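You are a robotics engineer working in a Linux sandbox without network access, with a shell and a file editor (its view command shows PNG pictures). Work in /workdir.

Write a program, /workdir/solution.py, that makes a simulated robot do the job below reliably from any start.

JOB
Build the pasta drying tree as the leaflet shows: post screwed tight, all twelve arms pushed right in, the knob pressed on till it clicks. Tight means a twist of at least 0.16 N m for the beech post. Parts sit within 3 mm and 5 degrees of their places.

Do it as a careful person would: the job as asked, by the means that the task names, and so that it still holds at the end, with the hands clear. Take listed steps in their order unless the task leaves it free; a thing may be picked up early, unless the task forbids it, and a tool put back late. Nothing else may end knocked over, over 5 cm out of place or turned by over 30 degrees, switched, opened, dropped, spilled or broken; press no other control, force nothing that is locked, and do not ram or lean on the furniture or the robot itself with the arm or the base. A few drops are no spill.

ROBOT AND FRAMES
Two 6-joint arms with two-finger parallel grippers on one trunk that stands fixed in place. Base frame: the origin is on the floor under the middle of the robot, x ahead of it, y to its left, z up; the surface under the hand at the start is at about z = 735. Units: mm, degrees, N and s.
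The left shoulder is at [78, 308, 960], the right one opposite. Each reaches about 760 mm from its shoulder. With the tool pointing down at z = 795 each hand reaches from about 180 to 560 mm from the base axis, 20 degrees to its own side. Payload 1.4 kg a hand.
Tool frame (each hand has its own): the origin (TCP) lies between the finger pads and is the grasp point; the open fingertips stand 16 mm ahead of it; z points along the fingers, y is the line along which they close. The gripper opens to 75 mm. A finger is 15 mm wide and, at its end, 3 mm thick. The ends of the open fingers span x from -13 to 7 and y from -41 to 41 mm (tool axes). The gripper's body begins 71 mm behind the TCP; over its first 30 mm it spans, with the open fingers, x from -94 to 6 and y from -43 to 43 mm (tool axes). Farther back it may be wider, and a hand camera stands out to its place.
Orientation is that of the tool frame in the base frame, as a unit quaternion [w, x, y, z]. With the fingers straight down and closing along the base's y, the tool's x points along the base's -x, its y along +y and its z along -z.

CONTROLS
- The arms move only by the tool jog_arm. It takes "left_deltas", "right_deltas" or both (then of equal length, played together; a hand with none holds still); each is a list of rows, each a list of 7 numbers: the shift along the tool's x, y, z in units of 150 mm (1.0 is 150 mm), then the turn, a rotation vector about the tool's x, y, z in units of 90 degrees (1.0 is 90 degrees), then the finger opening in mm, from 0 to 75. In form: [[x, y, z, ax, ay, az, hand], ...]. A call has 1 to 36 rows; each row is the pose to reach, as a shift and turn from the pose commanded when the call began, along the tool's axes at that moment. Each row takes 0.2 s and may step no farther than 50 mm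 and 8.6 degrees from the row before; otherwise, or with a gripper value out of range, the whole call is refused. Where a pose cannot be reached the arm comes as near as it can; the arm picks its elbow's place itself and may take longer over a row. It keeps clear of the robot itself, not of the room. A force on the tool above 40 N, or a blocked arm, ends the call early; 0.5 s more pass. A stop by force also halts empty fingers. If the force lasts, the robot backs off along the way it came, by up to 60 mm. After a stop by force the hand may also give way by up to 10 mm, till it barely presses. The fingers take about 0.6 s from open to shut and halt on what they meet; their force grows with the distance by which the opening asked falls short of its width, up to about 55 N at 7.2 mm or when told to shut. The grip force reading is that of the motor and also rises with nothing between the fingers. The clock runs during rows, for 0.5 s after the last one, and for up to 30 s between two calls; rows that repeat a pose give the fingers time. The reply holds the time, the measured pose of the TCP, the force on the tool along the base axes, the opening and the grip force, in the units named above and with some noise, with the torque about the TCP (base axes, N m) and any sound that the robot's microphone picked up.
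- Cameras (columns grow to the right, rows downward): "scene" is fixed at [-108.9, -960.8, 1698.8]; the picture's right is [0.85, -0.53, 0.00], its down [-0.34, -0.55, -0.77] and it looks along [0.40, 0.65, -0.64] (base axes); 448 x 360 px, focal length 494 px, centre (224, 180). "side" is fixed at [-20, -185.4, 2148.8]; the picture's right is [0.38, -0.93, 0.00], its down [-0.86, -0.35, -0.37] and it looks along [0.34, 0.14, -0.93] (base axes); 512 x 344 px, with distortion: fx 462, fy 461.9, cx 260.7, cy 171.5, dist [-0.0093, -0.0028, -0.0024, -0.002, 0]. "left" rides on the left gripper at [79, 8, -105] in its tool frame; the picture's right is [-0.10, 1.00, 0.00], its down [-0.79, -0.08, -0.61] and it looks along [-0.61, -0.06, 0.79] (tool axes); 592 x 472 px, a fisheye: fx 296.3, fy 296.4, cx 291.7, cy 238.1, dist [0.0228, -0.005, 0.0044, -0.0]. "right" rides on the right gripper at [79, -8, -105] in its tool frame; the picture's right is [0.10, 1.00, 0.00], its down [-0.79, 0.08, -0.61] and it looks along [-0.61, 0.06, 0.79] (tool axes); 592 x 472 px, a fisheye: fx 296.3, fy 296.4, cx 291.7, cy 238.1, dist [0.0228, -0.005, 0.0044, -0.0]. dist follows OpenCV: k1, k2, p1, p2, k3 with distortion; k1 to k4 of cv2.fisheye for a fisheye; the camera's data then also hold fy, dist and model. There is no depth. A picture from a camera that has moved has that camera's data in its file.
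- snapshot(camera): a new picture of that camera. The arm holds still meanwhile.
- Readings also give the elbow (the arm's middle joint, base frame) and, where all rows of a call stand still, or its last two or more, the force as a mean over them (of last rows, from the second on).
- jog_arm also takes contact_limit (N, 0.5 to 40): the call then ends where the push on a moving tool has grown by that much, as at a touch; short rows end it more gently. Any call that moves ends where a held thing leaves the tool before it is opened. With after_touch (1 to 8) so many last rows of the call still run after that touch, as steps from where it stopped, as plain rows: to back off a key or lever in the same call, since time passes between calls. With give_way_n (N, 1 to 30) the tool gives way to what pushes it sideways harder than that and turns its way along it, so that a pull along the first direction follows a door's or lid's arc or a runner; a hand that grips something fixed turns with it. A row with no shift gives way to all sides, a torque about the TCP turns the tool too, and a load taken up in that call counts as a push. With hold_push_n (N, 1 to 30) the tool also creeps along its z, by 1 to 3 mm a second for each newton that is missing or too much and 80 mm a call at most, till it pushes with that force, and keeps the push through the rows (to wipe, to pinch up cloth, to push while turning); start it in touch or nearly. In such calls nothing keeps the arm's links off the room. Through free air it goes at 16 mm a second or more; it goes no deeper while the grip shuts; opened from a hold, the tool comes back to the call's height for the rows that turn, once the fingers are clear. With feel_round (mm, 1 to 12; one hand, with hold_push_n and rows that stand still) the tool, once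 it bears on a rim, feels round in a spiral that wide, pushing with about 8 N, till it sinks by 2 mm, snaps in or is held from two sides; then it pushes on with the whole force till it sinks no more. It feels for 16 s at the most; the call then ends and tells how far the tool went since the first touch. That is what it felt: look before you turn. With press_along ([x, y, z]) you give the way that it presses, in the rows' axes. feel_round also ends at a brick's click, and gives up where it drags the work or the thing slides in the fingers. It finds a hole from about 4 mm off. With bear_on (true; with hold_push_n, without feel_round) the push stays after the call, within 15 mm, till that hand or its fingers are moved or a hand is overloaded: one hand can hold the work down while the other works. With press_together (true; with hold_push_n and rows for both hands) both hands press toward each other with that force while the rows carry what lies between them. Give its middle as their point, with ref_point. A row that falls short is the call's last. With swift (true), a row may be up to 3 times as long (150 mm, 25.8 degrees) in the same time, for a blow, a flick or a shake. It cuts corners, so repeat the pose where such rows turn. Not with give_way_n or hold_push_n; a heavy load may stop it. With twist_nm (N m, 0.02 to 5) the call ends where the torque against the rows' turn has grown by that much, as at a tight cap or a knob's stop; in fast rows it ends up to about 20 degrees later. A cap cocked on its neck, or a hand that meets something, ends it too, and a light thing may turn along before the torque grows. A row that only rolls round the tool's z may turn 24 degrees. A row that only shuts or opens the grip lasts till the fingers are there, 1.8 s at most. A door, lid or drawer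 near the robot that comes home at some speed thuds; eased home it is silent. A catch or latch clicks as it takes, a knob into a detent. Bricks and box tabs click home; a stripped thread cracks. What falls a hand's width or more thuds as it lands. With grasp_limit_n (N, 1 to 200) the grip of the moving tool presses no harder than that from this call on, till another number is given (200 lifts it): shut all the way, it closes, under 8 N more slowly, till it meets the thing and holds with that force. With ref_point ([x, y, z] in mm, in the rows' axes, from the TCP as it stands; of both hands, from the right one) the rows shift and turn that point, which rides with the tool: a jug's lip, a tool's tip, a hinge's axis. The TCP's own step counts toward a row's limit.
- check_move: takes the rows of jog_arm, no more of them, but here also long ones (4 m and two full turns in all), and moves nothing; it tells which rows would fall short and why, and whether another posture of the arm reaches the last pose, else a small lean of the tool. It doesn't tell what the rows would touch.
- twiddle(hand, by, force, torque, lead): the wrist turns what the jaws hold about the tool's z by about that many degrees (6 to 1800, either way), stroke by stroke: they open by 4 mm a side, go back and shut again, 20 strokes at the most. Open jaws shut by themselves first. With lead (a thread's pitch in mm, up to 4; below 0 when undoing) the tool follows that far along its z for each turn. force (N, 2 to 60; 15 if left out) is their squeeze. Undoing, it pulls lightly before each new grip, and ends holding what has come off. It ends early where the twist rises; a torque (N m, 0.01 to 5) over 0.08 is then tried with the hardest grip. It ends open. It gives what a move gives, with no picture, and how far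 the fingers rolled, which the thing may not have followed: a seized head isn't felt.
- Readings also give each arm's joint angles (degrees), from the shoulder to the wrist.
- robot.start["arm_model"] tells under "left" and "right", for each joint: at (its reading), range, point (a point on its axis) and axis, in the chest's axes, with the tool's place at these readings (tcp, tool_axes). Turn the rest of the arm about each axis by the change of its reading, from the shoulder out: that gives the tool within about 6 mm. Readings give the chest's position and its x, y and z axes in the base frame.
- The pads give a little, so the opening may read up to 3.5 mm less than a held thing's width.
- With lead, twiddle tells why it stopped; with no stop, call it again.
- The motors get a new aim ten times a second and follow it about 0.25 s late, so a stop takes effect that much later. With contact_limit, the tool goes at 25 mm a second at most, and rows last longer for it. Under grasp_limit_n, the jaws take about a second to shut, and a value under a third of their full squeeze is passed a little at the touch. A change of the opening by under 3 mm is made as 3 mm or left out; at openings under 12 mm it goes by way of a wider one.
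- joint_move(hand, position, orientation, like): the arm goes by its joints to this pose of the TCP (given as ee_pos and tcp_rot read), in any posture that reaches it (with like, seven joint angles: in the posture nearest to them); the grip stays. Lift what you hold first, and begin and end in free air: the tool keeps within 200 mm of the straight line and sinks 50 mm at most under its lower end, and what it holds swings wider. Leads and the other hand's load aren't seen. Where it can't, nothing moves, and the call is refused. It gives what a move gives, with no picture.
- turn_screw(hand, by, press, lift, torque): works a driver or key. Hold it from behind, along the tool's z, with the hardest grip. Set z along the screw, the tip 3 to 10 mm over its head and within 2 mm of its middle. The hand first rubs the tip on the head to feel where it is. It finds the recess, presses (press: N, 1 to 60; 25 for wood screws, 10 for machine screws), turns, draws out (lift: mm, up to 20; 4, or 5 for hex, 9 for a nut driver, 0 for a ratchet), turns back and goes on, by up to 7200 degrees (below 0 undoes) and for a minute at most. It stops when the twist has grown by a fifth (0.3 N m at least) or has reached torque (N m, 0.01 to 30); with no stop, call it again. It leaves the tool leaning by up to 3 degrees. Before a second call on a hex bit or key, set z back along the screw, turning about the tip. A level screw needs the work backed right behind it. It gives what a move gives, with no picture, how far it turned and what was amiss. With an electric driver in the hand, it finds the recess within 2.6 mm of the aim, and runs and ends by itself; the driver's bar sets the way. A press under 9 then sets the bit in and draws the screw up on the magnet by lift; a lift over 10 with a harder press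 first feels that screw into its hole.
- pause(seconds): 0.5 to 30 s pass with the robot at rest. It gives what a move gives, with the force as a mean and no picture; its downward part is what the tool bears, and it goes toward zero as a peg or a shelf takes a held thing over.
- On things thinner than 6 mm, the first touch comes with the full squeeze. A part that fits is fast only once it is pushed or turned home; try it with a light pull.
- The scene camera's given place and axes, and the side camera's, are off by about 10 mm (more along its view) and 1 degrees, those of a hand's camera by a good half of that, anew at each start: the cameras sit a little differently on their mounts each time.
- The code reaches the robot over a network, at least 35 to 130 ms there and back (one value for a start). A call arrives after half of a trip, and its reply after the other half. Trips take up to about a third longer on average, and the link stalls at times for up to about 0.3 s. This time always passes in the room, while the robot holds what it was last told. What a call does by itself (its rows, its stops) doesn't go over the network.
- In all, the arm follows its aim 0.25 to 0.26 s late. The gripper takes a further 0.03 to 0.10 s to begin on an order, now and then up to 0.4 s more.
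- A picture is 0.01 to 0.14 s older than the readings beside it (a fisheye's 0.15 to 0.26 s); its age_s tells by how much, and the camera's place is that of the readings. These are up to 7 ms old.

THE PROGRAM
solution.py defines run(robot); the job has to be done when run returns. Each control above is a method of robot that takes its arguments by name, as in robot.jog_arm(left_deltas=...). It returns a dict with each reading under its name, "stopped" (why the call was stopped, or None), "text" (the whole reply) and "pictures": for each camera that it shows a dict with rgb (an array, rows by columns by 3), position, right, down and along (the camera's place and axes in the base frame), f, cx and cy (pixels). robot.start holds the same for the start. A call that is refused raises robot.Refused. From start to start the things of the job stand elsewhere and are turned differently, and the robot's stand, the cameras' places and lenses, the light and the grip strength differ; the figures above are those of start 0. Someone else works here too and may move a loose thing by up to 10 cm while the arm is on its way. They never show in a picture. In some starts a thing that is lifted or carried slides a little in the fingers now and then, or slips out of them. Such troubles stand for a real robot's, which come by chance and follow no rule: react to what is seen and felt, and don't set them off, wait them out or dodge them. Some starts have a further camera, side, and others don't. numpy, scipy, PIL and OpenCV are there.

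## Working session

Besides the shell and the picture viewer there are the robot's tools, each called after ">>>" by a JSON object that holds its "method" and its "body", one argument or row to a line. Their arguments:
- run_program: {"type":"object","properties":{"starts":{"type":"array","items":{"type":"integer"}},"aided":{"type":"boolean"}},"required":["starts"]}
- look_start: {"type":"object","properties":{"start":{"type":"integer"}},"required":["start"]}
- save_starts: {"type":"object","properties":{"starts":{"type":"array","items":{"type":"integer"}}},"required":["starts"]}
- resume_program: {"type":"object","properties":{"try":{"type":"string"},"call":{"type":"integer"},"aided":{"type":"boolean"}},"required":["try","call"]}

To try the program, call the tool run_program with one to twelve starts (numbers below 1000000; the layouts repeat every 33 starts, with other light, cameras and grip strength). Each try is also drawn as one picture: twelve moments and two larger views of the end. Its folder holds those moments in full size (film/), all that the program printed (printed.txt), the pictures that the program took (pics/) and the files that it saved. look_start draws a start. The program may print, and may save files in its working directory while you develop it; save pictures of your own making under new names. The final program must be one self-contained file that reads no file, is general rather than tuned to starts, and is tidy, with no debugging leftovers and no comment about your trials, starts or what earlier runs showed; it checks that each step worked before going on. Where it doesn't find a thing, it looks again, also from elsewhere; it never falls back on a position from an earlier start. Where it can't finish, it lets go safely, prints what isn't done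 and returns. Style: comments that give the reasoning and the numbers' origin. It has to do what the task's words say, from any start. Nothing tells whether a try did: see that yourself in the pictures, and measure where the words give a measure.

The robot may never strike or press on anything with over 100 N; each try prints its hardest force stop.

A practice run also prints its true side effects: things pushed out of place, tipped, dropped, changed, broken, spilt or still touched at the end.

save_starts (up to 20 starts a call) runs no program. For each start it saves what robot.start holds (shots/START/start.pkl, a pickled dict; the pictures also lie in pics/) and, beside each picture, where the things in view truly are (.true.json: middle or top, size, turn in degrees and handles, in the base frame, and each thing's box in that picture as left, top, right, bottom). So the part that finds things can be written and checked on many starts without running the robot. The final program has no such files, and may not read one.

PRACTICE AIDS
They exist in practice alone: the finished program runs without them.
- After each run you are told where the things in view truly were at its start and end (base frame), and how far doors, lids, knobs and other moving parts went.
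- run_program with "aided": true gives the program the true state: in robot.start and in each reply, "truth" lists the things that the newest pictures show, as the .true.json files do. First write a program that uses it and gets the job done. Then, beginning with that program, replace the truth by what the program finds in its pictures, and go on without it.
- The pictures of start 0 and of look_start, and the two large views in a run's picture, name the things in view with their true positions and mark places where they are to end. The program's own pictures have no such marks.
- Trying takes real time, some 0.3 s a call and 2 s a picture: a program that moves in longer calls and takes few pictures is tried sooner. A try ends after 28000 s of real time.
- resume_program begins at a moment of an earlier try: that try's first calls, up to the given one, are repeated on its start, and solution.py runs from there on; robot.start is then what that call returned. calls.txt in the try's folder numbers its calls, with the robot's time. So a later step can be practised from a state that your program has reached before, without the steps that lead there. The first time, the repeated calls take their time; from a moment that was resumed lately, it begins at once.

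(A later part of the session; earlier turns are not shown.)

```bash
cd /workdir; cat src/p6_arms.py
```

```text
    # ---- the arms

    def hole(self, arm):
        """The level and half of the hole that this hand fills next."""
        return self.level, int(arm.side * (self.tree.pose @ hole_frame(self.level, 0))[1, 2] < 0)

    def mouth(self, arm):
        """The frame at the mouth of that hole: z out of it, x down.

        It is rolled, so that the fingers point forwards and the arm reaches.
        """
        return self.tree.pose @ hole_frame(*self.hole(arm)) @ frame(spin(2, -arm.side * ROLL[self.level]), POST_R * Z)

    def tip(self, arm, dowel):
        """Where a dowel's tip is in the frame of the hand's hole: z is below 0 inside."""
        return place(inv(self.mouth(arm)) @ dowel.world())

    def aim(self, arm, depth, aside=(0, 0)):
        """The tool's pose with its dowel so deep in the hole, and so far down and towards the robot."""
        return self.mouth(arm) @ frame(p=[aside[0], arm.side * aside[1], -depth]) @ inv(self.held(arm)[0].pose)

    def supply(self, arm):
        """The loose dowels that are left for a hand: those farthest to its side."""
        loose = [d for d in self.dowels if d.pose is not None and not d.holder and not d.fast]
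        return sorted(loose, key=lambda d: -arm.side * middle(d.pose)[1])[:len(HOLE_Z) - self.level]

    def choose_dowel(self, arm, own):
        """The dowel, its pose (origin at the end that goes in) and the grasp that suit a hand best."""
        best = (-np.inf, None)
        started = [d for d in self.dowels
                   if d.fast and d.pose is not None and not d.holder and norm(self.tip(arm, d)) < 25]
        for dowel in started or own:
            for pose in [dowel.pose] if started else [dowel.pose, dowel.pose @ END_FOR_END]:
                pose = along(pose[:3, 2], place(pose), self.mouth(arm)[:3, 0] if started else -Z)
                at = middle(pose)
                score = self.picking(arm, dowel, pose @ DOWEL_GRASPS)
                # Near the tree first, before its arms grow over them; strays before they are knocked about.
                score += (-np.arange(len(score)) - 12 * (np.arange(len(score)) % 2) - norm(at - self.spot) / 4
                          + 100 * (abs(at[2] - TABLE - RACK_H) > 7) - 60 * (arm.side * at[1] < 80))
                if score.max() > best[0]:
                    best = score.max(), (dowel, pose, DOWEL_GRASPS[score.argmax()])
        if not best[1] and (started or not own):
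            raise Mishap("an arm in its hole is out of reach" if started else "an arm is missing")
        return best[1]

    def relay(self, arm, own):
        """Lays a dowel in the open, where the robot's slab or the tree is not in the way of this hand."""
        own = sorted(own, key=lambda d: norm(middle(d.pose) - self.spot - 150 * arm.side * Y))
        dowel = own[self.random.integers(len(own)) if self.variety else 0]
        if self.held(self.other(arm)) and arm.side * middle(dowel.pose)[1] < 0:
            self.put_away(self.other(arm))
        dowel.pose = along(dowel.pose[:3, 2], place(dowel.pose), -Z)
        self.lay_down(dowel, rod_grasps([0], np.arange(30, 125, 15), (-15, 0, 15), [11], (0, 180)),
                      DOWEL_GRASPS[1:2], [arm])

    def fetch_dowels(self):
        """Gives each hand a dowel, held aslant near its outer end; both at once where they keep apart."""
        for _ in range(7):
            if all(map(self.held, self.arms)):
                return
            picks = {}
            for arm in [arm for arm in self.arms if not self.held(arm)]:
                own = [d for d in self.supply(arm) if all(d is not pick[0] for pick in picks.values())]
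                picks[arm] = self.choose_dowel(arm, own)
                if not picks[arm]:
                    self.relay(arm, own)
                    break
            else:
                alone = [arm for arm, (d, pose, _) in picks.items() if not d.fast and arm.side * middle(pose)[1] < 80]
                picks = {arm: picks[arm] for arm in alone[:1] or picks}
                for dowel, pose, _ in picks.values():
                    dowel.pose = pose
                self.take({arm: (dowel, grasp) for arm, (dowel, _, grasp) in picks.items()})
                self.lift([arm for arm, pick in picks.items() if not pick[0].fast])
                self.rest(*alone[:1])
        raise Mishap("no arm could be fetched")

    def inspect(self, arms):
        """Sees how the dowels sit in the fingers, out at the side, where no beech is behind them."""
        self.rest(*arms)
        for arm in arms:
            dowel, = self.held(arm)
            slant = between(dowel.pose[:3, 2], inv(DOWEL_GRASPS[0])[:3, 2])
            if not self.see_held(self.picture(arm), dowel) or slant > 20:
                self.passing = dowel
                raise Mishap(f"the arm sits badly in the {arm.name} hand")

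    def sight(self, arm):
        view, (fit,) = self.look(arm, self.tree)
        if (fit or 0) < 0.5:
            raise Mishap("the tree is not where it was")
        return view

    def line_up(self, arms):
        """Brings the dowels' tips to 12 mm before their holes; False if one may have slid on the way.

        Held low at first, they leave the holes in view.
        """
        self.travel({arm: arm.reading_for(self.aim(arm, -45, (3, 0))) for arm in arms})
        unmoved = [self.see_held(self.sight(arm), *self.held(arm), [0.4]) for arm in arms]
        self.glide({arm: self.aim(arm, -12) for arm in arms}, STEADY, relative=True)
        for arm in arms:
            self.sight(arm)
            dbg("tip", arm.name, self.tip(arm, self.held(arm)[0]), unmoved)  #D
        return all(unmoved)

    def bear(self, seats, forces):
        """Pushes tools at their poses with one force after the other; seats: {arm: (pose, way)}."""
        if any(norm(gap(arm.tool(), seat)) > 40 for arm, (seat, _) in seats.items()):
            raise Mishap("a hand is not where it has to push")
        self.play({arm: [(pushing(arm, arm.reading_for(seat), force * way), 0) for force in forces]
                   for arm, (seat, way) in seats.items()})

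    def seats(self, arms, depth):
        return {arm: (self.aim(arm, depth), -self.mouth(arm)[:3, 2]) for arm in arms}

    def depth(self, arm):
        return -self.tip(arm, self.held(arm)[0])[2]

    def advance(self, arms, depth, aside, pace=3):
        self.glide({arm: self.aim(arm, depth, aside) for arm in arms}, pace, relative=True)
        [dbg('tip', arm.name, self.tip(arm, self.held(arm)[0]), depth) for arm in arms]  #D

    def creep(self, arms, aside):
        """Takes the tips to just before their holes.

        Friction leaves a hand about 1 mm off, anew after each move; so it moves till it reads right.
        """
        for depth in (-8, -5, -4, -4, -4, -4, -4):
            self.advance(arms, depth, aside, GENTLE)
            arms = [arm for arm in arms if depth < -4
                    or norm(self.tip(arm, *self.held(arm))[:2] - aside * [1, arm.side]) > 0.7]

    def enter(self, arms, aside):
        """Slides the dowels into their holes in short steps, each aimed anew, so that they do not wedge.

        One that meets the post instead circles once, backed by the other, and is then drawn back.
        """
        def back_up():
            self.bear(self.seats([arm for arm in self.arms if self.held(arm)[0].fast], HOLE_DEPTH), [0, 3])

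        back_up()
        self.creep(arms, aside)
        dbg("crept")  #D
        self.advance(arms, 6, aside)
        for again in range(2):
            if again and arms:
                back_up()
                self.play(self.feel({arm: (self.aim(arm, self.depth(arm), aside), -self.mouth(arm)[:3, 2])
                                     for arm in arms}, 0, 5))
                [dbg('tip', arm.name, self.tip(arm, self.held(arm)[0]), 'felt') for arm in arms]  #D
            for reached, depth in ((1, 11), (4, 16)):
                self.advance([arm for arm in arms if self.depth(arm) > reached], depth, AGAINST_SAG / 2)
            for arm in arms:                    # by what yields, a blocked one reads up to 7 mm deep
                self.held(arm)[0].fast = self.depth(arm) > 10
            arms = [arm for arm in arms if not self.held(arm)[0].fast]
        dbg("entered")  #D
        self.glide({arm: self.aim(arm, -15) for arm in arms})

    def press_home(self):
        """Pushes both arms against the ends of their holes; False, and drawn back, if they do not end there.

        If the tree gives way, the sum of the depths still holds; what yields adds up to 8 mm to it.
        """
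        for _ in range(3):
            seats = self.seats(self.arms, HOLE_DEPTH)
            self.bear(seats, [4, 9, 14, 14, 14])
            depths = np.array([self.depth(arm) for arm in self.arms])
            dbg('pressed', depths)  #D
            self.bear(seats, [8, 3, 3])
            if depths.sum() > 2 * HOLE_DEPTH + 12:
                break
            if depths.sum() > 2 * HOLE_DEPTH and depths.min() > 12:
                return True
            self.play(self.feel(seats, 6, 3))
        for arm in self.arms:
            self.held(arm)[0].fast = False
        self.glide({arm: self.aim(arm, -40) for arm in self.arms})
        self.loosen(self.tree, flat(6, 3))
        return False

    def turn_tree(self):
        """Holding it by two arms, turns the tree on, so that the next holes face the hands.

        It turns clockwise, which can only tighten the post.
        """
        tree, centre = self.tree, place(self.tree.pose)
        angle = np.clip(wrap(self.facing(), 180) + HOLE_TURN - FACING, 0, 45)
        shift, moves = self.homeward(angle / 3), {}
        for arm in self.arms:
            path = paced(self.arc(arm, arm.tool(), centre, -angle, shift), STEADY)
            inward = unit((centre - place(chain(arm.side, path)[0])) * [1, 1, 0])
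            moves[arm] = [(q, 0) for q in pushing(arm, path, 5 * inward + 2.5 * np.cross(Z, inward))]
            moves[arm] += [(pushing(arm, path[-1], 5 * inward[-1]), 0)]
        self.play(moves)
        ends = [carry(self.held(arm)[0].world(), DOWEL_L * Z) for arm in self.arms]
        turn = azimuth(ends[0] - ends[1]) - azimuth(self.mouth(self.arms[0])[:3, 2])
        self.put(tree, frame(spin(2, turn) @ tree.pose[:3, :3], np.r_[np.mean(ends, 0)[:2], centre[2]]), flat(4, 3))

    def check_seated(self, arm, dowel):
        """Looks at a dowel that was let go: along it and, if the post is then behind it, from the side."""
        for again in range(2):
            if again:
                across = [(azimuth(dowel.pose[:3, 2]), 80)]
                self.travel({arm: self.viewpoint(arm, middle(dowel.pose), 130, across)}, 75)
            view, (fit,) = self.look(arm, self.tree)
            self.put(dowel, self.tree.pose @ in_hole(*self.hole(arm)), np.ones(6) / 2)
            self.loosen(dowel, [0, 0, 3, 1, 0, 0], dowel.pose)      # its hole lets it slide and swing
            fits = [fit or 0, self.see(view, dowel, doubt=False) or 0]
            dbg("left in", fits, self.tip(arm, dowel))  #D
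            if min(fits) > 0.5 and self.tip(arm, dowel)[2] < 4.5 - HOLE_DEPTH:
                return
        raise Mishap("an arm did not stay in its hole")

    def fit_level(self):
        """Both hands push an arm in from opposite sides, so that each backs the post for the other."""
        tree = self.tree
        self.fetch_dowels()
        dowels = {arm: self.held(arm)[0] for arm in self.arms}
        for again in range(6):
            outside = [arm for arm in self.arms if not dowels[arm].fast]
            if again:
                self.inspect(outside)
            if outside and (self.line_up(outside) or again):
                checkpoint(self, f"lined{self.level}")  #D
                # Later tries aim aside, lest one error repeat itself.
                self.enter(outside, AGAINST_SAG + 1.3 * (again > 1) * heading(90 * again)[:2])
            if all(dowel.fast for dowel in dowels.values()) and self.press_home():
                break
            self.loosen(tree, flat(2, 1.5))
        else:
            raise Mishap("an arm does not go right in")
        if self.level + 1 < len(HOLE_Z):
            self.turn_tree()
            if not self.press_home():
                raise Mishap("an arm came out as the tree was turned")
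        for arm in self.arms:
            self.let_go(arm, np.ones(6))
        self.loosen(tree, flat(2, 1.5))
        self.withdraw(*self.arms)
        for arm, dowel in dowels.items():
            self.check_seated(arm, dowel)
        for half, dowel in enumerate(dowels.values()):
            tree.frame += dowel.solids_at(in_hole(self.level, half))
            tree.holes.remove((self.level, half))
            self.dowels.remove(dowel)
            self.retire(dowel)
        self.level += 1
        dbg("level done", place(tree.pose), wrap(self.facing(), 180))  #D

    # ---- the knob

    def fetch_knob(self, targets):
        """The more upright the hand, the less its wrist gives under the push."""
        if self.knob.pose[2, 2] < 0.9:
            self.park_knob()
        for pitches in ((18, 24), (32, 39, 46)):
            plan = self.plan(self.knob, knob_grasps(AROUND, pitches), targets, np.zeros(len(targets)))
            if plan:
                self.take({plan[0]: (self.knob, plan[1])})
                return self.lift([plan[0]])
        raise Mishap("the knob is out of reach")

    def click_on(self, arm, seat):
        """Feels the knob onto the spigot and presses ever harder till it clicks; False if it does not."""
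        home, self.heard = {arm: (shifted(seat, -SPIGOT_H * Z), -Z)}, ""
        self.play(self.feel({arm: (shifted(seat, -2 * Z), -Z)}, 4, 3.5))
        dbg("felt", place(inv(self.tree.pose) @ self.knob.world()))  #D
        if place(inv(self.tree.pose) @ self.knob.world())[2] > POST_H + SPIGOT_H - 3:
            self.glide({arm: shifted(seat, 15 * Z)})
            return False
        for force in (12, 19, 26, 32, 38, 44):  # beyond that the wrist is wound up as far as it goes
            self.bear(home, [force - 4, force, force, force])
            dbg("force", force, place(inv(self.tree.pose) @ self.knob.world()))  #D
            if self.heard or self.stopped:
                break
        self.bear(home, [] if self.stopped else np.linspace(force, 2, 5)[1:])
        return "snap" in self.heard or "click" in self.heard or self.holds(arm)

    def press_knob(self):
        knob, tree = self.knob, self.tree
        targets = frame(spin(2, AROUND), carry(tree.pose, (POST_H + SPIGOT_H + 20) * Z))
        if not knob.holder:
            self.fetch_knob(targets)
        arm, helper = knob.holder, self.other(knob.holder)
        self.rest(helper)
        tools = targets @ inv(knob.pose)
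        score = self.ease(arm, tools, [], knob.width + SPARE, (0, HOVER)) + leeway(arm.rough_reading_for(tools))
        self.travel({arm: arm.reading_for(tools[score.argmax()])})
        if not any(self.click_on(arm, self.centre_over(arm, tree, POST_H + SPIGOT_H)) for _ in range(3)):
            raise Mishap("the knob does not click on")
        self.let_go(arm, [1, 1, 2, 1, 1, 1], tree.pose @ frame(p=POST_H * Z))
        self.withdraw(arm)
        self.loosen(tree, flat(1, 1))
        self.look(helper, tree)
        self.check(helper, knob, "did not stay on")
        dbg("knob on", place(inv(tree.pose) @ knob.world()))  #D
        tree.frame += knob.solids_at(frame(p=POST_H * Z))
        self.retire(knob)
        self.capped = True

    # ---- the whole

    def erect_post(self):
        if not self.post.holder:
            self.park_knob()
            self.fetch_post()
        self.mount_post()

    def steps_left(self):
        """The leaflet's order: the post, the arms from the lowest level up, the knob."""
        askew = self.tight and self.level == 0 and abs(wrap(self.facing() - FACING, 180)) > 35
        steps = [(self.tree is None, self.erect_post, "the post is not on the foot"),
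                 (not self.tight or askew, self.screw_post, "the post is not tight and turned to the hands"),
                 (self.level < len(HOLE_Z), self.fit_level, f"{2 * (len(HOLE_Z) - self.level)} arms are not in"),
                 (not self.capped, self.press_knob, "the knob is not on")]
        return [(step, lack) for due, step, lack in steps if due]

    def recover(self, giving_up=False):
        """Frees the hands from the foot and what is lost; what they still carry they keep, if it is needed."""
        for arm in self.arms:
            for thing in self.held(arm):
                now, thing.fast = thing.world(), thing is self.foot
                if arm.width < 0.6 * thing.width:
                    thing.pose = thing.holder = None
                    arm.load = 0.0
                elif thing.fast:
                    self.let_go(arm, [3, 3, 2, 1, 1, 2])
                elif self.clearance(arm, arm.read[None])[0] < 12:   # out of its hole, or else up
                    at_post = self.tree and norm(place(now - self.tree.pose)[:2]) < POST_R + 20
                    self.glide({arm: shifted(arm.tool(), 35 * (now[:3, 2] if at_post else Z))})
        self.withdraw(*(arm for arm in self.arms if not self.held(arm) and self.clearance(arm, arm.read[None])[0] < 30))
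        for arm in self.arms:
            if self.held(arm) and (giving_up or self.held(arm)[0] is self.passing):
                self.put_away(arm)
            self.rest(arm)
        self.passing = None

    def attempt(self, *actions):
        """Does one thing after the other; False, and a word on why, where one of them fails."""
        try:
            for action in actions:
                action()
            return True
        except Exception as trouble:            # a refused call or a failed fit is a mishap like any other
            print(f"Trouble: {trouble}.")
            dbg("MISHAP", _tb.format_exc()[-520:])  #D
            return False

    def next_step(self):
        checkpoint(self, f"{self.steps_left()[0][0].__name__}{self.level}")  #D
        self.steps_left()[0][0]()

    def finish(self):
        """Works through the steps. After a mishap the hands are freed and everything is looked for anew."""
        before, failures, mishaps = [self.survey], 0, 0
        while self.steps_left() and failures < TRIES_A_STEP and mishaps < MISHAPS:
            if self.attempt(*before, self.next_step):
                before, failures = [], 0
            else:
                before, failures, mishaps = [self.recover, self.survey], failures + 1, mishaps + 1
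                if mishaps > 5: return  #D
            self.variety = 0.8 * max(0, failures - 1)
        any(self.attempt(lambda: self.recover(giving_up=True)) for _ in range(3))
        lacks = [lack for _, lack in self.steps_left()]
        print("Not done: " + "; ".join(lacks) + "." if lacks else "The tree is built.")


def run(robot):
    Job(robot).finish()
```

```bash
cd /workdir; cat src/p4_job.py; cat src/p3_motion.py
```

```text
# ---------------------------------------------------------------- handling

# Joint readings from which the two cameras see the whole table from some 40 cm up. The wrist
# turns both ways between them, so that its errors can be told from the other joints'.
SURVEY = np.array([[-5, -5, 92, 86, 90, 0], [5, 12, 78, 72, 95, 75],
                   [30, 5, 85, 70, 90, 0], [-5, 10, 80, 78, 85, -80]], float)
REST = np.array([-35.0, 0, 90, 85, 90, 0])      # out to the side, clear of the tree and the other arm
HOVER = 60.0                                    # how far short of a grasp the hand stops to look
SPARE = 18.0                                    # how much wider than a thing the fingers open
AROUND = np.arange(0, 360, 15)
IN_THE_PADS = np.array([1, 0, 1, 0, 1, 0])      # a held thing can slide along them, and turn between them


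def knob_grasps(turns, pitches, back=4):
    """By the ball; at pitch 0 from straight above a standing knob."""
    turn, pitch = combinations(turns, pitches)
    return backed(frame(pointing(turn, pitch), BALL_Z * Z), back)


def rod_grasps(turns, heights, leans, backs=(4,), flips=(0,)):
    """From the side of the post or a dowel, leaning towards its origin; at turn 0 along its x."""
    turn, height, lean, back, flip = combinations(turns, heights, leans, backs, flips)
    return backed(frame(pointing(turn, 90 - lean, flip), height[:, None] * Z), back)


def flat(shift, turn):
    """The spread of a thing that rests at a known height."""
    return np.array([shift, shift, 0.4, 0.1, 0.1, turn])


class Handler(Rig):
    """Picks things up and puts them down."""

    passing = None                              # a thing that is only being taken elsewhere
    tree = None                                 # foot and post once they are joined, and all that is added

    def scene(self, *first):
        """The things worth fitting to a picture, these ones first."""
        return list(first) + [t for t in self.things
                              if t.solids and t.pose is not None and not t.holder and t not in first]

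    def check(self, arm, thing, complaint):
        """Looks at a thing and its surroundings; it has to be where it is thought to be."""
        if (self.look(arm, *self.scene(thing))[1][0] or 0) < 0.5:
            raise Mishap(f"the {thing.name} {complaint}")

    def free_table(self, without):
        """For each cell, the distance to anything on the table but these things."""
        return np.minimum(self.clutter, distance_to(covered(self.solids(without, frames=True), 0)))

    def crowd(self, thing):
        """The loose things of its kind that lie within a finger's room of a thing."""
        line = carry(thing.pose, np.outer(np.linspace(0, DOWEL_L, 8), Z))
        return [t for t in self.scene() if t.name == thing.name and t is not thing and not t.fast
                and to_segment(line, *t.solids_at(t.pose)[0][1:3]).min() < RACK_PITCH - 7]

    def opening(self, thing):
        return min(75, thing.width + (SPARE / 3 if self.crowd(thing) else SPARE))

    def picking(self, arm, thing, tools):
        """How well a hand gets at a thing. At a pinch, its slim fingers wedge a crowd apart."""
        score = self.ease(arm, tools, [thing], self.opening(thing), (0, HOVER))
        if score.max() == -np.inf and self.crowd(thing):
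            score = self.ease(arm, tools, [thing] + self.crowd(thing), self.opening(thing), (0, HOVER)) - 60
        return score

    def rest(self, *arms):
        self.travel({arm: REST for arm in arms if norm(arm.told - REST) > 4})

    def take(self, picks):
        """Grips things, {arm: (thing, grasp in its frame)}, after a last look at each from close by."""
        self.rest(*(arm for arm in self.arms if arm not in picks and not self.held(arm)))
        goals = {arm: arm.reading_for(backed(thing.pose @ grasp, HOVER)) for arm, (thing, grasp) in picks.items()}
        self.travel(goals, min(self.opening(thing) for thing, _ in picks.values()))
        moves = {}
        for arm, (thing, grasp) in picks.items():
            self.loosen(thing, thing.freedom * [1, 1, 1, 0.5, 0.5, 0.5])
            # A dowel in its hole is seen end on against the post, so the tree is the better guide.
            self.check(arm, self.tree if self.tree and thing.fast else thing, "is not where it was")
            halfway = self.line(arm, backed(thing.pose @ grasp, HOVER / 2))
            rows = self.rows(arm, np.vstack([halfway, self.line(arm, thing.pose @ grasp, halfway[-1])]), STEADY)
            moves[arm] = rows + rows[-1:]
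        if not self.play(moves):
            raise Mishap("a hand met something on its way to a grasp")
        self.settle({arm: thing.pose @ grasp for arm, (thing, grasp) in picks.items()}, 2.5)
        # A finger that bears on the table would rub as it shuts.
        self.glide({arm: shifted(arm.tool(), 1.5 * Z) for arm in picks if arm.force[2] > 10}, GENTLE)
        self.squeeze({arm: 0 for arm in picks}, grasp_limit_n=200)
        missed = [arm for arm, (thing, _) in picks.items() if abs(arm.width + 1 - thing.width) > 3]
        for arm, (thing, grasp) in picks.items():
            if arm not in missed:
                # The flat pads bring what they close on into their middle plane, the tool's y = 0.
                pose, height = inv(arm.tool()) @ thing.pose, grasp[2, 3]
                axis = unit(pose[:3, 2] * [1, 0, 1])
                pose = along(axis, carry(pose, height * Z) * [1, 0, 1] - height * axis, pose[:3, 0])
                self.put(thing, arm.tool() @ pose, 0.3 * np.ones(6), arm)
                self.loosen(thing, IN_THE_PADS, arm.tool())
                arm.load = thing.weight
        if missed:
            raise Mishap(f"the {missed[0].name} hand missed the {picks[missed[0]][0].name}")

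    def lift(self, arms, by=45):
        """Lifts what the hands hold straight up, and sees how it sits in the fingers."""
        paths = {arm: self.line(arm, shifted(arm.tool(), by * Z), relative=True) for arm in arms}
        self.play({arm: self.rows(arm, self.within_reach(arm, path), STEADY) for arm, path in paths.items()})
        for arm in arms:
            self.see_held(self.picture(arm), *self.held(arm))

    def see_held(self, view, thing, slides=(0, 3, 10)):
        """Fits a held thing. It may have slid by about these mm, but the farther, the better it has to fit."""
        before, best = self.P.copy(), (0.6, None)
        for rung, slide in enumerate(slides):
            self.loosen(thing, slide * IN_THE_PADS, thing.holder.tool())
            fit = self.match(view, thing)
            self.P = before.copy()
            if fit and not fit.surprising and fit.share - 0.08 * rung >= best[0]:
                best = fit.share - 0.08 * rung, fit
            if best[0] > 0.85:
                break
        if best[1]:
            self.learn(best[1])
        return bool(best[1])

    def let_go(self, arm, spread, pose=None):
        """From now on the held thing stands by itself; the fingers have yet to open."""
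        thing, = self.held(arm)
        self.put(thing, thing.world() if pose is None else pose, spread)
        arm.load = 0.0

    def withdraw(self, *arms):
        """Opens the fingers and backs them off."""
        moves = {}
        for arm in arms:
            opening = min(75, arm.width + SPARE) if arm.grip == 0 else arm.grip
            path = self.within_reach(arm, self.line(arm, backed(arm.tool(), HOVER), arm.read), opening)
            moves[arm] = [(arm.read, arm.grip)] + [(arm.read, opening)] * 3 + self.rows(arm, path, BRISK, opening)
            moves[arm] += moves[arm][-1:]
        if self.play(moves):
            self.catch_up(arms)

    def plan(self, thing, grasps, targets, costs):
        """The arm, grasp and target with which a thing is best moved; None if there are none."""
        best, opening = (-np.inf, None), thing.width + SPARE
        for arm in self.arms:
            if self.held(arm):
                continue
            picking = self.picking(arm, thing, thing.pose @ grasps)
            picking -= 0.4 * thing.weight * abs(grasps[:, 2, 3] - thing.solids[0].b[2] / 2)
            order = [i for i in np.argsort(-picking)[:150] if picking[i] > -np.inf]
            tools = targets @ grasps[order][:, None]
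            hope = picking[order][:, None] - costs + np.minimum(leeway(arm.rough_reading_for(tools)), 20)
            for i, j in [np.unravel_index(np.argsort(-hope, None)[:700], hope.shape)] if order else []:
                score = picking[order][i] - costs[j] + self.ease(arm, tools[i, j], [thing], opening, (0, HOVER))
                k = score.argmax()
                if score[k] > best[0]:
                    best = score[k], (arm, grasps[order[i[k]]], targets[j[k]])
        dbg("plan", thing.name, best[0], best[1] and (best[1][0].name, place(best[1][2]), (thing.pose @ best[1][1])[:3, 2], (best[1][2] @ best[1][1])[:3, 2]))  #D
        return best[1]

    def put_down(self, arm, target):
        thing, = self.held(arm)
        self.travel({arm: arm.reading_for(shifted(target @ inv(thing.pose), 35 * Z))})
        self.glide({arm: shifted(target @ inv(thing.pose), -0.5 * Z)}, 10, relative=True)
        self.let_go(arm, [4, 4, 1, 1, 1, 4], target)
        self.withdraw(arm)

    def move(self, thing, arm, grasp, target):
        """Picks a thing up and puts it down on the table again."""
        self.passing = thing
        self.take({arm: (thing, grasp)})
        self.lift([arm])
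        self.put_down(arm, target)
        self.passing = None
        self.check(arm, thing, "did not stay as it was put down")

    def places(self, thing, lying):
        """Poses on free table, lying (with x down) or standing, and what their nearness to things costs."""
        length, radius = thing.solids[-1].b[2] * lying, thing.width / 2
        x, y, turn = combinations(np.arange(240, 580, 30), np.arange(-480, 490, 30), np.arange(0, 360, 30))
        middles = np.c_[x, y, 0 * x + TABLE + lying * (radius - 0.5)]
        under = middles + np.linspace(-0.5, 0.5, 9)[:, None, None] * length * heading(turn)
        free = self.free_table([thing])[cell_of(under)].min(0) - radius
        poses = frame(spin(2, turn) @ along(X if lying else Z, x=-Z)[:3, :3], under[0])
        cost = np.maximum(0, 45 - free) + norm(middles - place(thing.world())) / 30
        return poses[free > 15], cost[free > 15]

    def lay_down(self, thing, grasps, next_grasps, takers):
        """Lays a round thing in the open, where one of these arms finds one of the next grasps easy."""
        targets, cost = self.places(thing, True)
        order = np.argsort(cost)[:1200]
        targets, cost = targets[order], cost[order]
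        cost -= np.max([self.ease(arm, targets @ grasp, [thing], thing.width + SPARE, (0, HOVER))
                        for arm in takers for grasp in next_grasps], 0)
        order = np.argsort(cost)[np.unique(np.geomspace(1, np.isfinite(cost).sum() + 1, 170).astype(int) - 1)]
        roll = inv(along(thing.pose[:3, 2], place(thing.pose), -Z)) @ thing.pose
        plan = self.plan(thing, grasps, targets[order] @ roll, cost[order])
        if plan is None:
            raise Mishap(f"no way to move the {thing.name}")
        self.move(thing, *plan)

    def put_away(self, arm):
        """Puts what a hand holds on the table, standing or lying as it now is."""
        thing, = self.held(arm)
        now = thing.world()
        lying = now[2, 2] < 0.7
        targets, cost = self.places(thing, lying)
        order = np.argsort(cost)[:600]
        targets = targets[order] @ (inv(along(now[:3, 2], place(now), -Z)) @ now if lying else frame())
        for above in (0, 4, 8, 16):             # the fingers may reach below a thin thing
            score = self.ease(arm, shifted(targets, above * Z) @ inv(thing.pose), [thing], thing.width + SPARE)
            if score.max() > -np.inf:
                return self.put_down(arm, shifted(targets[np.argmax(score - cost[order])], above * Z))
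        raise Mishap(f"no place to put the {thing.name} down")


# ---------------------------------------------------------------- moving

# The hand as balls (x, y, z, radius) in the tool frame: a finger from its inner face, then the rest.
FINGER_BALLS = np.array([[3, 1.5, 13, 3], [-4, 1.5, 13, 3], [0, 3, 1, 5], [-15, 3, 0, 5], [0, 5, -15, 6],
                         [-15, 5, -15, 6], [-30, 5, -17, 6], [-4, 9, -35, 10], [-25, 9, -35, 10],
                         [-46, 8, -36, 9], [-8, 13, -56, 14], [-37, 13, -56, 14], [-64, 11, -58, 12]])
BODY_BALLS = np.array([[x, y, -92, 22] for x in (-15, -44, -73) for y in (-23, 23)]
                      + [[-88, y, -77, 8] for y in (-35, 0, 35)]
                      + [[-44, 0, -128, 44], [-44, 0, -166, 48], [79, 0, -105, 20], [52, 0, -118, 14],
                         [22, 0, -130, 16]])
SIGHT_BALLS = np.array([[55, 0, -50, 3], [35, 0, 0, 3]])  # the camera's view of what lies before the fingers
# Where check_move finds the robot itself: the slab that carries the arms, and round each upper arm.
SLAB_MIDDLE, SLAB_HALF, UPPER_ARM_R = 832 * Z, np.array([178.0, 443, 35]), 58.0
CLUTTER_H = 13.0                                # the post's holder, the only low thing not tracked
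LEAFLET_H = 290.0
TRAVEL, BRISK, STEADY, GENTLE = 70.0, 40.0, 20.0, 6.0   # mm a row of 0.2 s; a degree counts as 5 mm
GIVE = np.array([0.17, 0.15, 0.33, 3.0, 3.6, 5.7])      # degrees per N m, from each joint's lag under load


def pointing(azimuth_, pitch, roll=0.0):
    """Tool axes for fingers that point down, raised by pitch towards this azimuth."""
    return spin(2, azimuth_) @ spin(1, -np.asarray(pitch)) @ TOOL_DOWN @ spin(2, roll)


def backed(T, by):
    return T @ frame(p=-np.multiply.outer(by, Z))


def combinations(*values):
    return [v.ravel() for v in np.meshgrid(*values, indexing="ij")]


def cell_of(points):
    index = np.rint((points[..., :2] - GRID[0, 0, :2]) / CELL).astype(int)
    return tuple(np.moveaxis(np.clip(index, 0, np.array(GRID.shape[:2]) - 1), -1, 0))


def distance_to(cells):
    return CELL * cv2.distanceTransform(np.uint8(~cells), cv2.DIST_L2, 5)


def paced(path, pace):
    """Rows along a dense joint path, each of at most pace, easing in and out."""
    tools = chain(1, path)[0]
    steps = np.maximum(norm(np.diff(place(tools), axis=0)), 5 * np.maximum(
        norm(rotvec(tools[1:, :3, :3] @ np.swapaxes(tools[:-1, :3, :3], 1, 2))),
        1.2 * abs(np.diff(path, axis=0)).max(1)))
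    run = np.r_[0, np.cumsum(steps + 1e-6)]
    count = int(np.ceil(run[-1] / pace + (1.4 if pace > GENTLE else 0)))
    sizes = np.minimum(np.minimum(np.arange(1, count + 1) * 0.55, np.arange(count, 0, -1) * 0.45), 1)
    at = run[-1] * (np.cumsum(sizes) / sizes.sum() if pace > GENTLE else np.arange(1, count + 1) / count)
    return np.column_stack([np.interp(at, run, joint) for joint in path.T])


def through(stations, count=16):
    return np.vstack([np.linspace(a, b, count) for a, b in zip(stations, stations[1:])])


def pushing(arm, path, force):
< truncated lines 277-280 >
.../ 1000


class Rig(Tracker):
    """The robot's two arms among the things: moves in true space, and pictures."""

    def __init__(self, robot):
        super().__init__()
        self.robot = robot
        self.clutter = self.leaflet = np.full(GRID.shape[:2], 1e3)     # distances seen from above
        self.variety = 0.0                      # grows after mishaps, so that plans do not repeat
        self.stopped, self.heard = None, ""
        self.note(robot.start)
        for arm in self.arms:
            arm.told = arm.read

    def other(self, arm):
        return self.arms[arm is self.arms[0]]

    def held(self, arm):
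        return [t for t in self.things if t.holder is arm]

    def note(self, reply):
        for arm in self.arms:
            if arm.name + "_ee_pos" in reply:
                w, x, y, z = reply[arm.name + "_tcp_rot"]
                arm.heed(frame(Rotation.from_quat([x, y, z, w]).as_matrix(), reply[arm.name + "_ee_pos"]))
                arm.width = reply[arm.name + "_gripper_width"]
                arm.force, arm.torque = (np.array(reply[arm.name + k]) for k in ("_force", "_wrist_torque"))
        return reply

    # ---- room

    def hand_balls(self, arm, width=None, load=True):
        """Balls in the tool frame that cover the hand and what it holds."""
        finger = FINGER_BALLS + [0, (max(arm.grip, arm.width) if width is None else width) / 2, 0, 0]
        hand = [finger, finger * [1, -1, 1, 1], BODY_BALLS]
        for thing in self.held(arm) if load else []:
            for _, a, b, r in thing.solids_at(thing.pose):
                run = np.linspace(a, b, 2 + int(norm(b - a) / 15))
                inset = np.clip(np.minimum(norm(run - a), norm(run - b)), 0.7 * r, r) if norm(b - a) else r
                hand.append(np.c_[run, inset * np.ones(len(run))])
        return np.vstack(hand)

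    @staticmethod
    def true_balls(arm, q, hand, rough=False):
        """Centres and radii of the hand's balls and of some along the forearm, for each joint pose."""
        tool, points, _ = chain(arm.side, q + (arm.error[OFFSET] if rough else arm.bend(q.mean(0))))
        links = [points[:, 3] + t * (points[:, k] - points[:, 3]) for k, t in ((4, 0.5), (2, 0), (2, 0.25), (2, 0.5))]
        centres = np.concatenate([carry(tool, hand[:, :3]), np.stack(links, 1)], 1)
        return carry(arm.base(), centres), np.r_[hand[:, 3], 48, 48, 40, 40]

    @staticmethod
    def own_room(arm, q, hand):
        """The hand's distance to the robot itself, by the readings, as the robot judges it.

        The wrist also stays 100 mm ahead of the first axis, where a pose has only one posture.
        """
        tool, points, _ = chain(arm.side, q)
        hand = np.vstack([hand, SIGHT_BALLS])
        centres = carry(tool, hand[:, :3])
        outside = abs(centres - SLAB_MIDDLE) - SLAB_HALF
        slab = norm(np.maximum(outside, 0)) + np.minimum(outside.max(-1), 0)
        way, off = unit(points[:, 2:3] - points[:, 1:2]), centres - points[:, 1:2]
        link = norm(off - np.clip(dot(off, way), -90, UPPER_ARM)[..., None] * way) - UPPER_ARM_R
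        ahead = dot(points[:, 4] - points[:, 0], heading(-arm.side * q[:, 0]))
        return np.minimum((np.minimum(slab, link) - hand[:, 3]).min(1), ahead - 100)

    def clearance(self, arm, q, without=(), width=None, load=True, partner=None, rough=False):
        """For each joint pose, the least distance to the table, the things and the robot.

        The other arm counts at the joint poses given as partner, else where it is.
        """
        hand, other = self.hand_balls(arm, width, load), self.other(arm)
        centres, radii = self.true_balls(arm, q, hand, rough)
        height, cells = centres[..., 2] - TABLE, cell_of(centres)
        room = np.minimum.reduce([height, np.maximum(self.clutter[cells], height - CLUTTER_H),
                                  np.maximum(self.leaflet[cells], height - LEAFLET_H)])
        low, high = centres.min((0, 1)) - 110, centres.max((0, 1)) + 110
        for _, a, b, r in self.solids(list(without) + self.held(arm), frames=True):
            if (np.maximum(a, b) + r < low).any() or (np.minimum(a, b) - r > high).any():
                continue
            length, off = norm(b - a), centres - a
            if length:
                run = off @ unit(b - a)
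                side = np.sqrt(np.maximum(np.einsum("...i,...i", off, off) - run ** 2, 0)) - r
                end = abs(run - length / 2) - length / 2
                room = np.minimum(room, np.where(np.minimum(side, end) > 0, np.hypot(side, end), np.maximum(side, end)))
            else:
                room = np.minimum(room, norm(off) - r)
        for theirs in [other.told] if partner is None else partner:
            middles, sizes = self.true_balls(other, theirs[None], self.hand_balls(other, load=False))
            # The robot keeps a wide berth between one arm's links and anything of the other.
            links = [np.arange(len(r)) >= len(r) - 4 for r in (radii, sizes)]
            apart = cdist(centres.reshape(-1, 3), middles[0]).reshape(room.shape + (-1,)) - sizes
            room = np.minimum(room, (apart - np.where(np.logical_or.outer(*links), 42, 10)).min(-1))
        return np.minimum((room - radii).min(1), self.own_room(arm, q, hand))

    def ease(self, arm, tools, without, width, backs=(0,)):
        """How comfortably an empty hand takes these poses, also backed off; -inf where it cannot."""
        q = np.array([arm.rough_reading_for(backed(tools, by)) for by in backs])
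        slack = leeway(q).min(0)
        score, good = np.full(slack.shape, -np.inf), slack > 4
        if good.any():
            room = np.min([self.clearance(arm, at[good], without, width, False, (), True) for at in q], 0)
            score[good] = np.where(room > -1, np.minimum(slack[good], 20) + 4 * np.minimum(room, 6), -np.inf)
        return score + self.variety * self.random.normal(size=score.shape)

    def route(self, arm, goal, berth):
        """A clear joint path: straight if it can be, else by the nearest of many random stations."""
        start = arm.told
        ends = self.clearance(arm, np.array([start, goal]))
        spread = np.array([18, 16, 18, 25, 20, 25])
        tries = [[start, goal]]
        for size in np.linspace(0.3, 2, 300):
            t = np.sort(self.random.beta(0.7, 0.7, (1 + len(tries) % 3, 1)), 0)
            lean = spread * self.random.normal(size=(len(t), 6)) - [4, 12, 8, 0, 0, 0]
            stations = start + t * (goal - start) + size * (0.15 + 3.4 * t * (1 - t)) * lean
            tries.append([start, *np.clip(stations, LOWEST + [4, 4, 22, 4, 15, 4], HIGHEST - [4, 4, 4, 4, 15, 4]), goal])
        best = (-np.inf, None)
        for stations in tries:
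            path = through(stations, 40 // (len(stations) - 1))
            # The berth is for cut corners and lag; near the ends only what they have is asked.
            run = np.r_[0, np.cumsum(norm(np.diff(path, axis=0)))]
            wanted = np.minimum(berth, np.minimum(ends[0] + run / 2, ends[1] + (run[-1] - run) / 2) - 2)
            spare = (self.clearance(arm, path) - wanted).min()
            if spare >= 0:
                return path
            best = max(best, (spare, path), key=lambda found: found[0])
        dbg("route short by", best[0], ends)  #D
        if best[0] < 8 - berth:
            raise Mishap(f"no clear way for the {arm.name} arm")
        return best[1]

    def arc(self, arm, begin, centre, angle, shift=(0, 0, 0)):
        """The joint path of the true tool from a pose round an upright axis."""
        return np.array([arm.reading_for(shifted(swung(begin, centre, t * angle * Z), t * np.asarray(shift)))
                         for t in np.linspace(0, 1, 2 + int(abs(angle) / 5))])

    def line(self, arm, goal, start=None, relative=False):
        """The joint path of a straight move of the true tool.

        With relative, the way from the measured pose is added to the told one, so that whatever
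        friction and load hold the arm back by stays allowed for.
        """
        first = arm.q if relative else arm.told if start is None else start
        begin = arm.tool(first)
        twist = gap(begin, goal)
        count = 2 + int(max(norm(twist[:3]) / 25, norm(twist[3:]) / 10))
        path = np.array([arm.reading_for(nudged(begin, t * twist)) for t in np.linspace(0, 1, count)])
        return path + (arm.told - arm.q if relative else 0)

    def within_reach(self, arm, path, width=None):
        """A joint path, cut short where it nears a joint's stop or the robot itself."""
        path = through(path, 4)
        room = np.minimum(leeway(path) - 1, self.own_room(arm, path, self.hand_balls(arm, width)))
        return path[:np.argmax(np.r_[room, -np.inf] < min(0, room[0] - 2))]

    # ---- calls

    def play(self, moves, **options):
        """Runs rows of joint readings with their openings, {arm: [(q, grip), ...]}; False if cut short."""
        moves = {arm: rows for arm, rows in moves.items() if rows}
        for arm, rows in moves.items():
            if leeway(np.array([q for q, _ in rows])).min() < -20:     # a hard push is told up to so far beyond
                raise Mishap(f"the {arm.name} arm does not reach")
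        length, done = max(map(len, moves.values()), default=0), 0
        moves = {arm: rows + rows[-1:] * (length - len(rows)) for arm, rows in moves.items()}
        while done < length:
            deltas, count, swift = {}, min(36, length - done), False
            for arm, rows in moves.items():
                tools = chain(arm.side, [arm.told] + [q for q, _ in rows[done:done + count]])[0]
                local = inv(tools[0]) @ tools[1:]
                turns, steps = rotvec(local[:, :3, :3]), inv(tools[:-1]) @ tools[1:]
                count = min(count, 1 + np.argmax(np.r_[norm(turns)[:-1] > 150, True]))
                swift |= norm(place(steps)).max() > 49 or norm(rotvec(steps[:, :3, :3])).max() > 8.4
                deltas[arm] = np.c_[place(local) / 150, turns / 90, [g for _, g in rows[done:done + len(local)]]]
            reply = self.note(self.robot.jog_arm(
                **{arm.name + "_deltas": rows[:count].tolist() for arm, rows in deltas.items()},
                **options, **({"swift": True} if swift else {})))
            done += count
            self.stopped = reply["stopped"]
            self.heard += str(reply.get("heard") or "")
            cut = self.stopped or any("out of reach" in key or "as far as" in key for key in reply)
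            for arm, rows in moves.items():
                arm.told, arm.grip = rows[done - 1]
            for arm in self.arms if cut else []:    # both are then commanded to where they were
                arm.told, arm.trust = arm.read, 0
            dbg_play(self, moves, reply, count, options)  #D
            for arm in self.arms:
                if self.held(arm) and arm.width < 0.6 * self.held(arm)[0].width:
                    raise Mishap(f"the {self.held(arm)[0].name} slipped out of the {arm.name} hand")
            if cut:
                return False
        return True

    def catch_up(self, arms):
        """After a stop the commanded pose is only roughly known; readings in free air tell it anew."""
        for arm in arms:
            if not arm.load:
                arm.trust += 1
                arm.told = arm.told + (arm.read - arm.told) / arm.trust

    @staticmethod
    def rows(arm, path, pace, grip=None):
        return [(q, arm.grip if grip is None else grip) for q in paced(path, pace)]

    def still(self, arm, count=1, grip=None):
        return [(arm.told, arm.grip if grip is None else grip)] * count

    def travel(self, goals, grip=None, berth=20):
        """Takes arms to joint readings by clear ways, empty hands with this opening.

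        Where the robot finds a way too near itself, the arms go one at a time and wider.
        """
        moves = {arm: self.rows(arm, self.route(arm, q, berth), TRAVEL, None if self.held(arm) else grip)
                 for arm, q in goals.items()}
        if self.play({arm: rows + rows[-1:] for arm, rows in moves.items()}):
            return self.catch_up(goals)
        if self.stopped or berth > 40:
            raise Mishap("an arm was stopped on its way")
        for arm, q in goals.items():
            self.travel({arm: q}, grip, berth + 20)

    def glide(self, goals, pace=STEADY, relative=False, grip=None, **options):
        """Straight moves to true tool poses."""
        moves = {arm: self.rows(arm, self.line(arm, T, relative=relative), pace, grip)
                 for arm, T in goals.items()}
        return self.play({arm: rows + rows[-1:] for arm, rows in moves.items()}, **options)

    def settle(self, goals, within=0.7):
        """Small moves till the measured poses are the wanted ones, whatever friction holds back."""
        for _ in range(3):
            off = {arm: gap(arm.tool(), T) for arm, T in goals.items()}
            late = {arm: T for arm, T in goals.items()      # friction reads up to 10 N; more is a touch
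                    if norm(off[arm] * [1, 1, 1, 1.5, 1.5, 1.5]) > within and norm(arm.force) < 10}
            if not late or not self.glide(late, GENTLE, relative=True):
                break

    def squeeze(self, openings, **options):
        """Opens or shuts the fingers; such a row lasts till they are there."""
        self.play({arm: self.still(arm, 2, grip) for arm, grip in openings.items()}, **options)

    def picture(self, arm):
        view = View(arm, self.robot.snapshot(camera=arm.name)["pictures"][arm.name])
        self.drift(arm, view.q)
        return view

    def look(self, arm, *things):
        """A picture, and how well each of these things fits it. Only the first may have moved far."""
        view = self.picture(arm)
        return view, [self.see(view, thing, doubt=thing is things[0]) for thing in things]

    def viewpoint(self, arm, target, back, unlike=(), partner=None):
        """Joint readings that point the hand at a target from a free side, across these azimuths."""
        turn, pitch, roll = combinations(np.arange(-180, 180, 15), (25, 40, 55, 70), (0, -40, 40, -80, 80))
        tools = backed(frame(pointing(turn, pitch, roll), target), back)
        q = arm.rough_reading_for(tools)
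        cost = (norm(q - arm.told) / 12 + abs(roll) / 8 + abs(pitch - 50) / 3 + 2 * np.maximum(0, 15 - leeway(q))
                + sum(weight * np.cos((turn - angle) * RAD) ** 6 for angle, weight in unlike))
        good = np.flatnonzero(leeway(q) > 5)
        room = self.clearance(arm, q[good], width=75, partner=partner) if len(good) else np.zeros(1)
        if room.max() < 12:
            raise Mishap(f"no place for the {arm.name} camera")
        best = good[np.argmin(cost[good] + np.where(room > 12, np.maximum(0, 35 - room), np.inf))]
        dbg("viewpoint", turn[best], pitch[best], roll[best], cost[best], unlike)  #D
        return arm.reading_for(tools[best])
```

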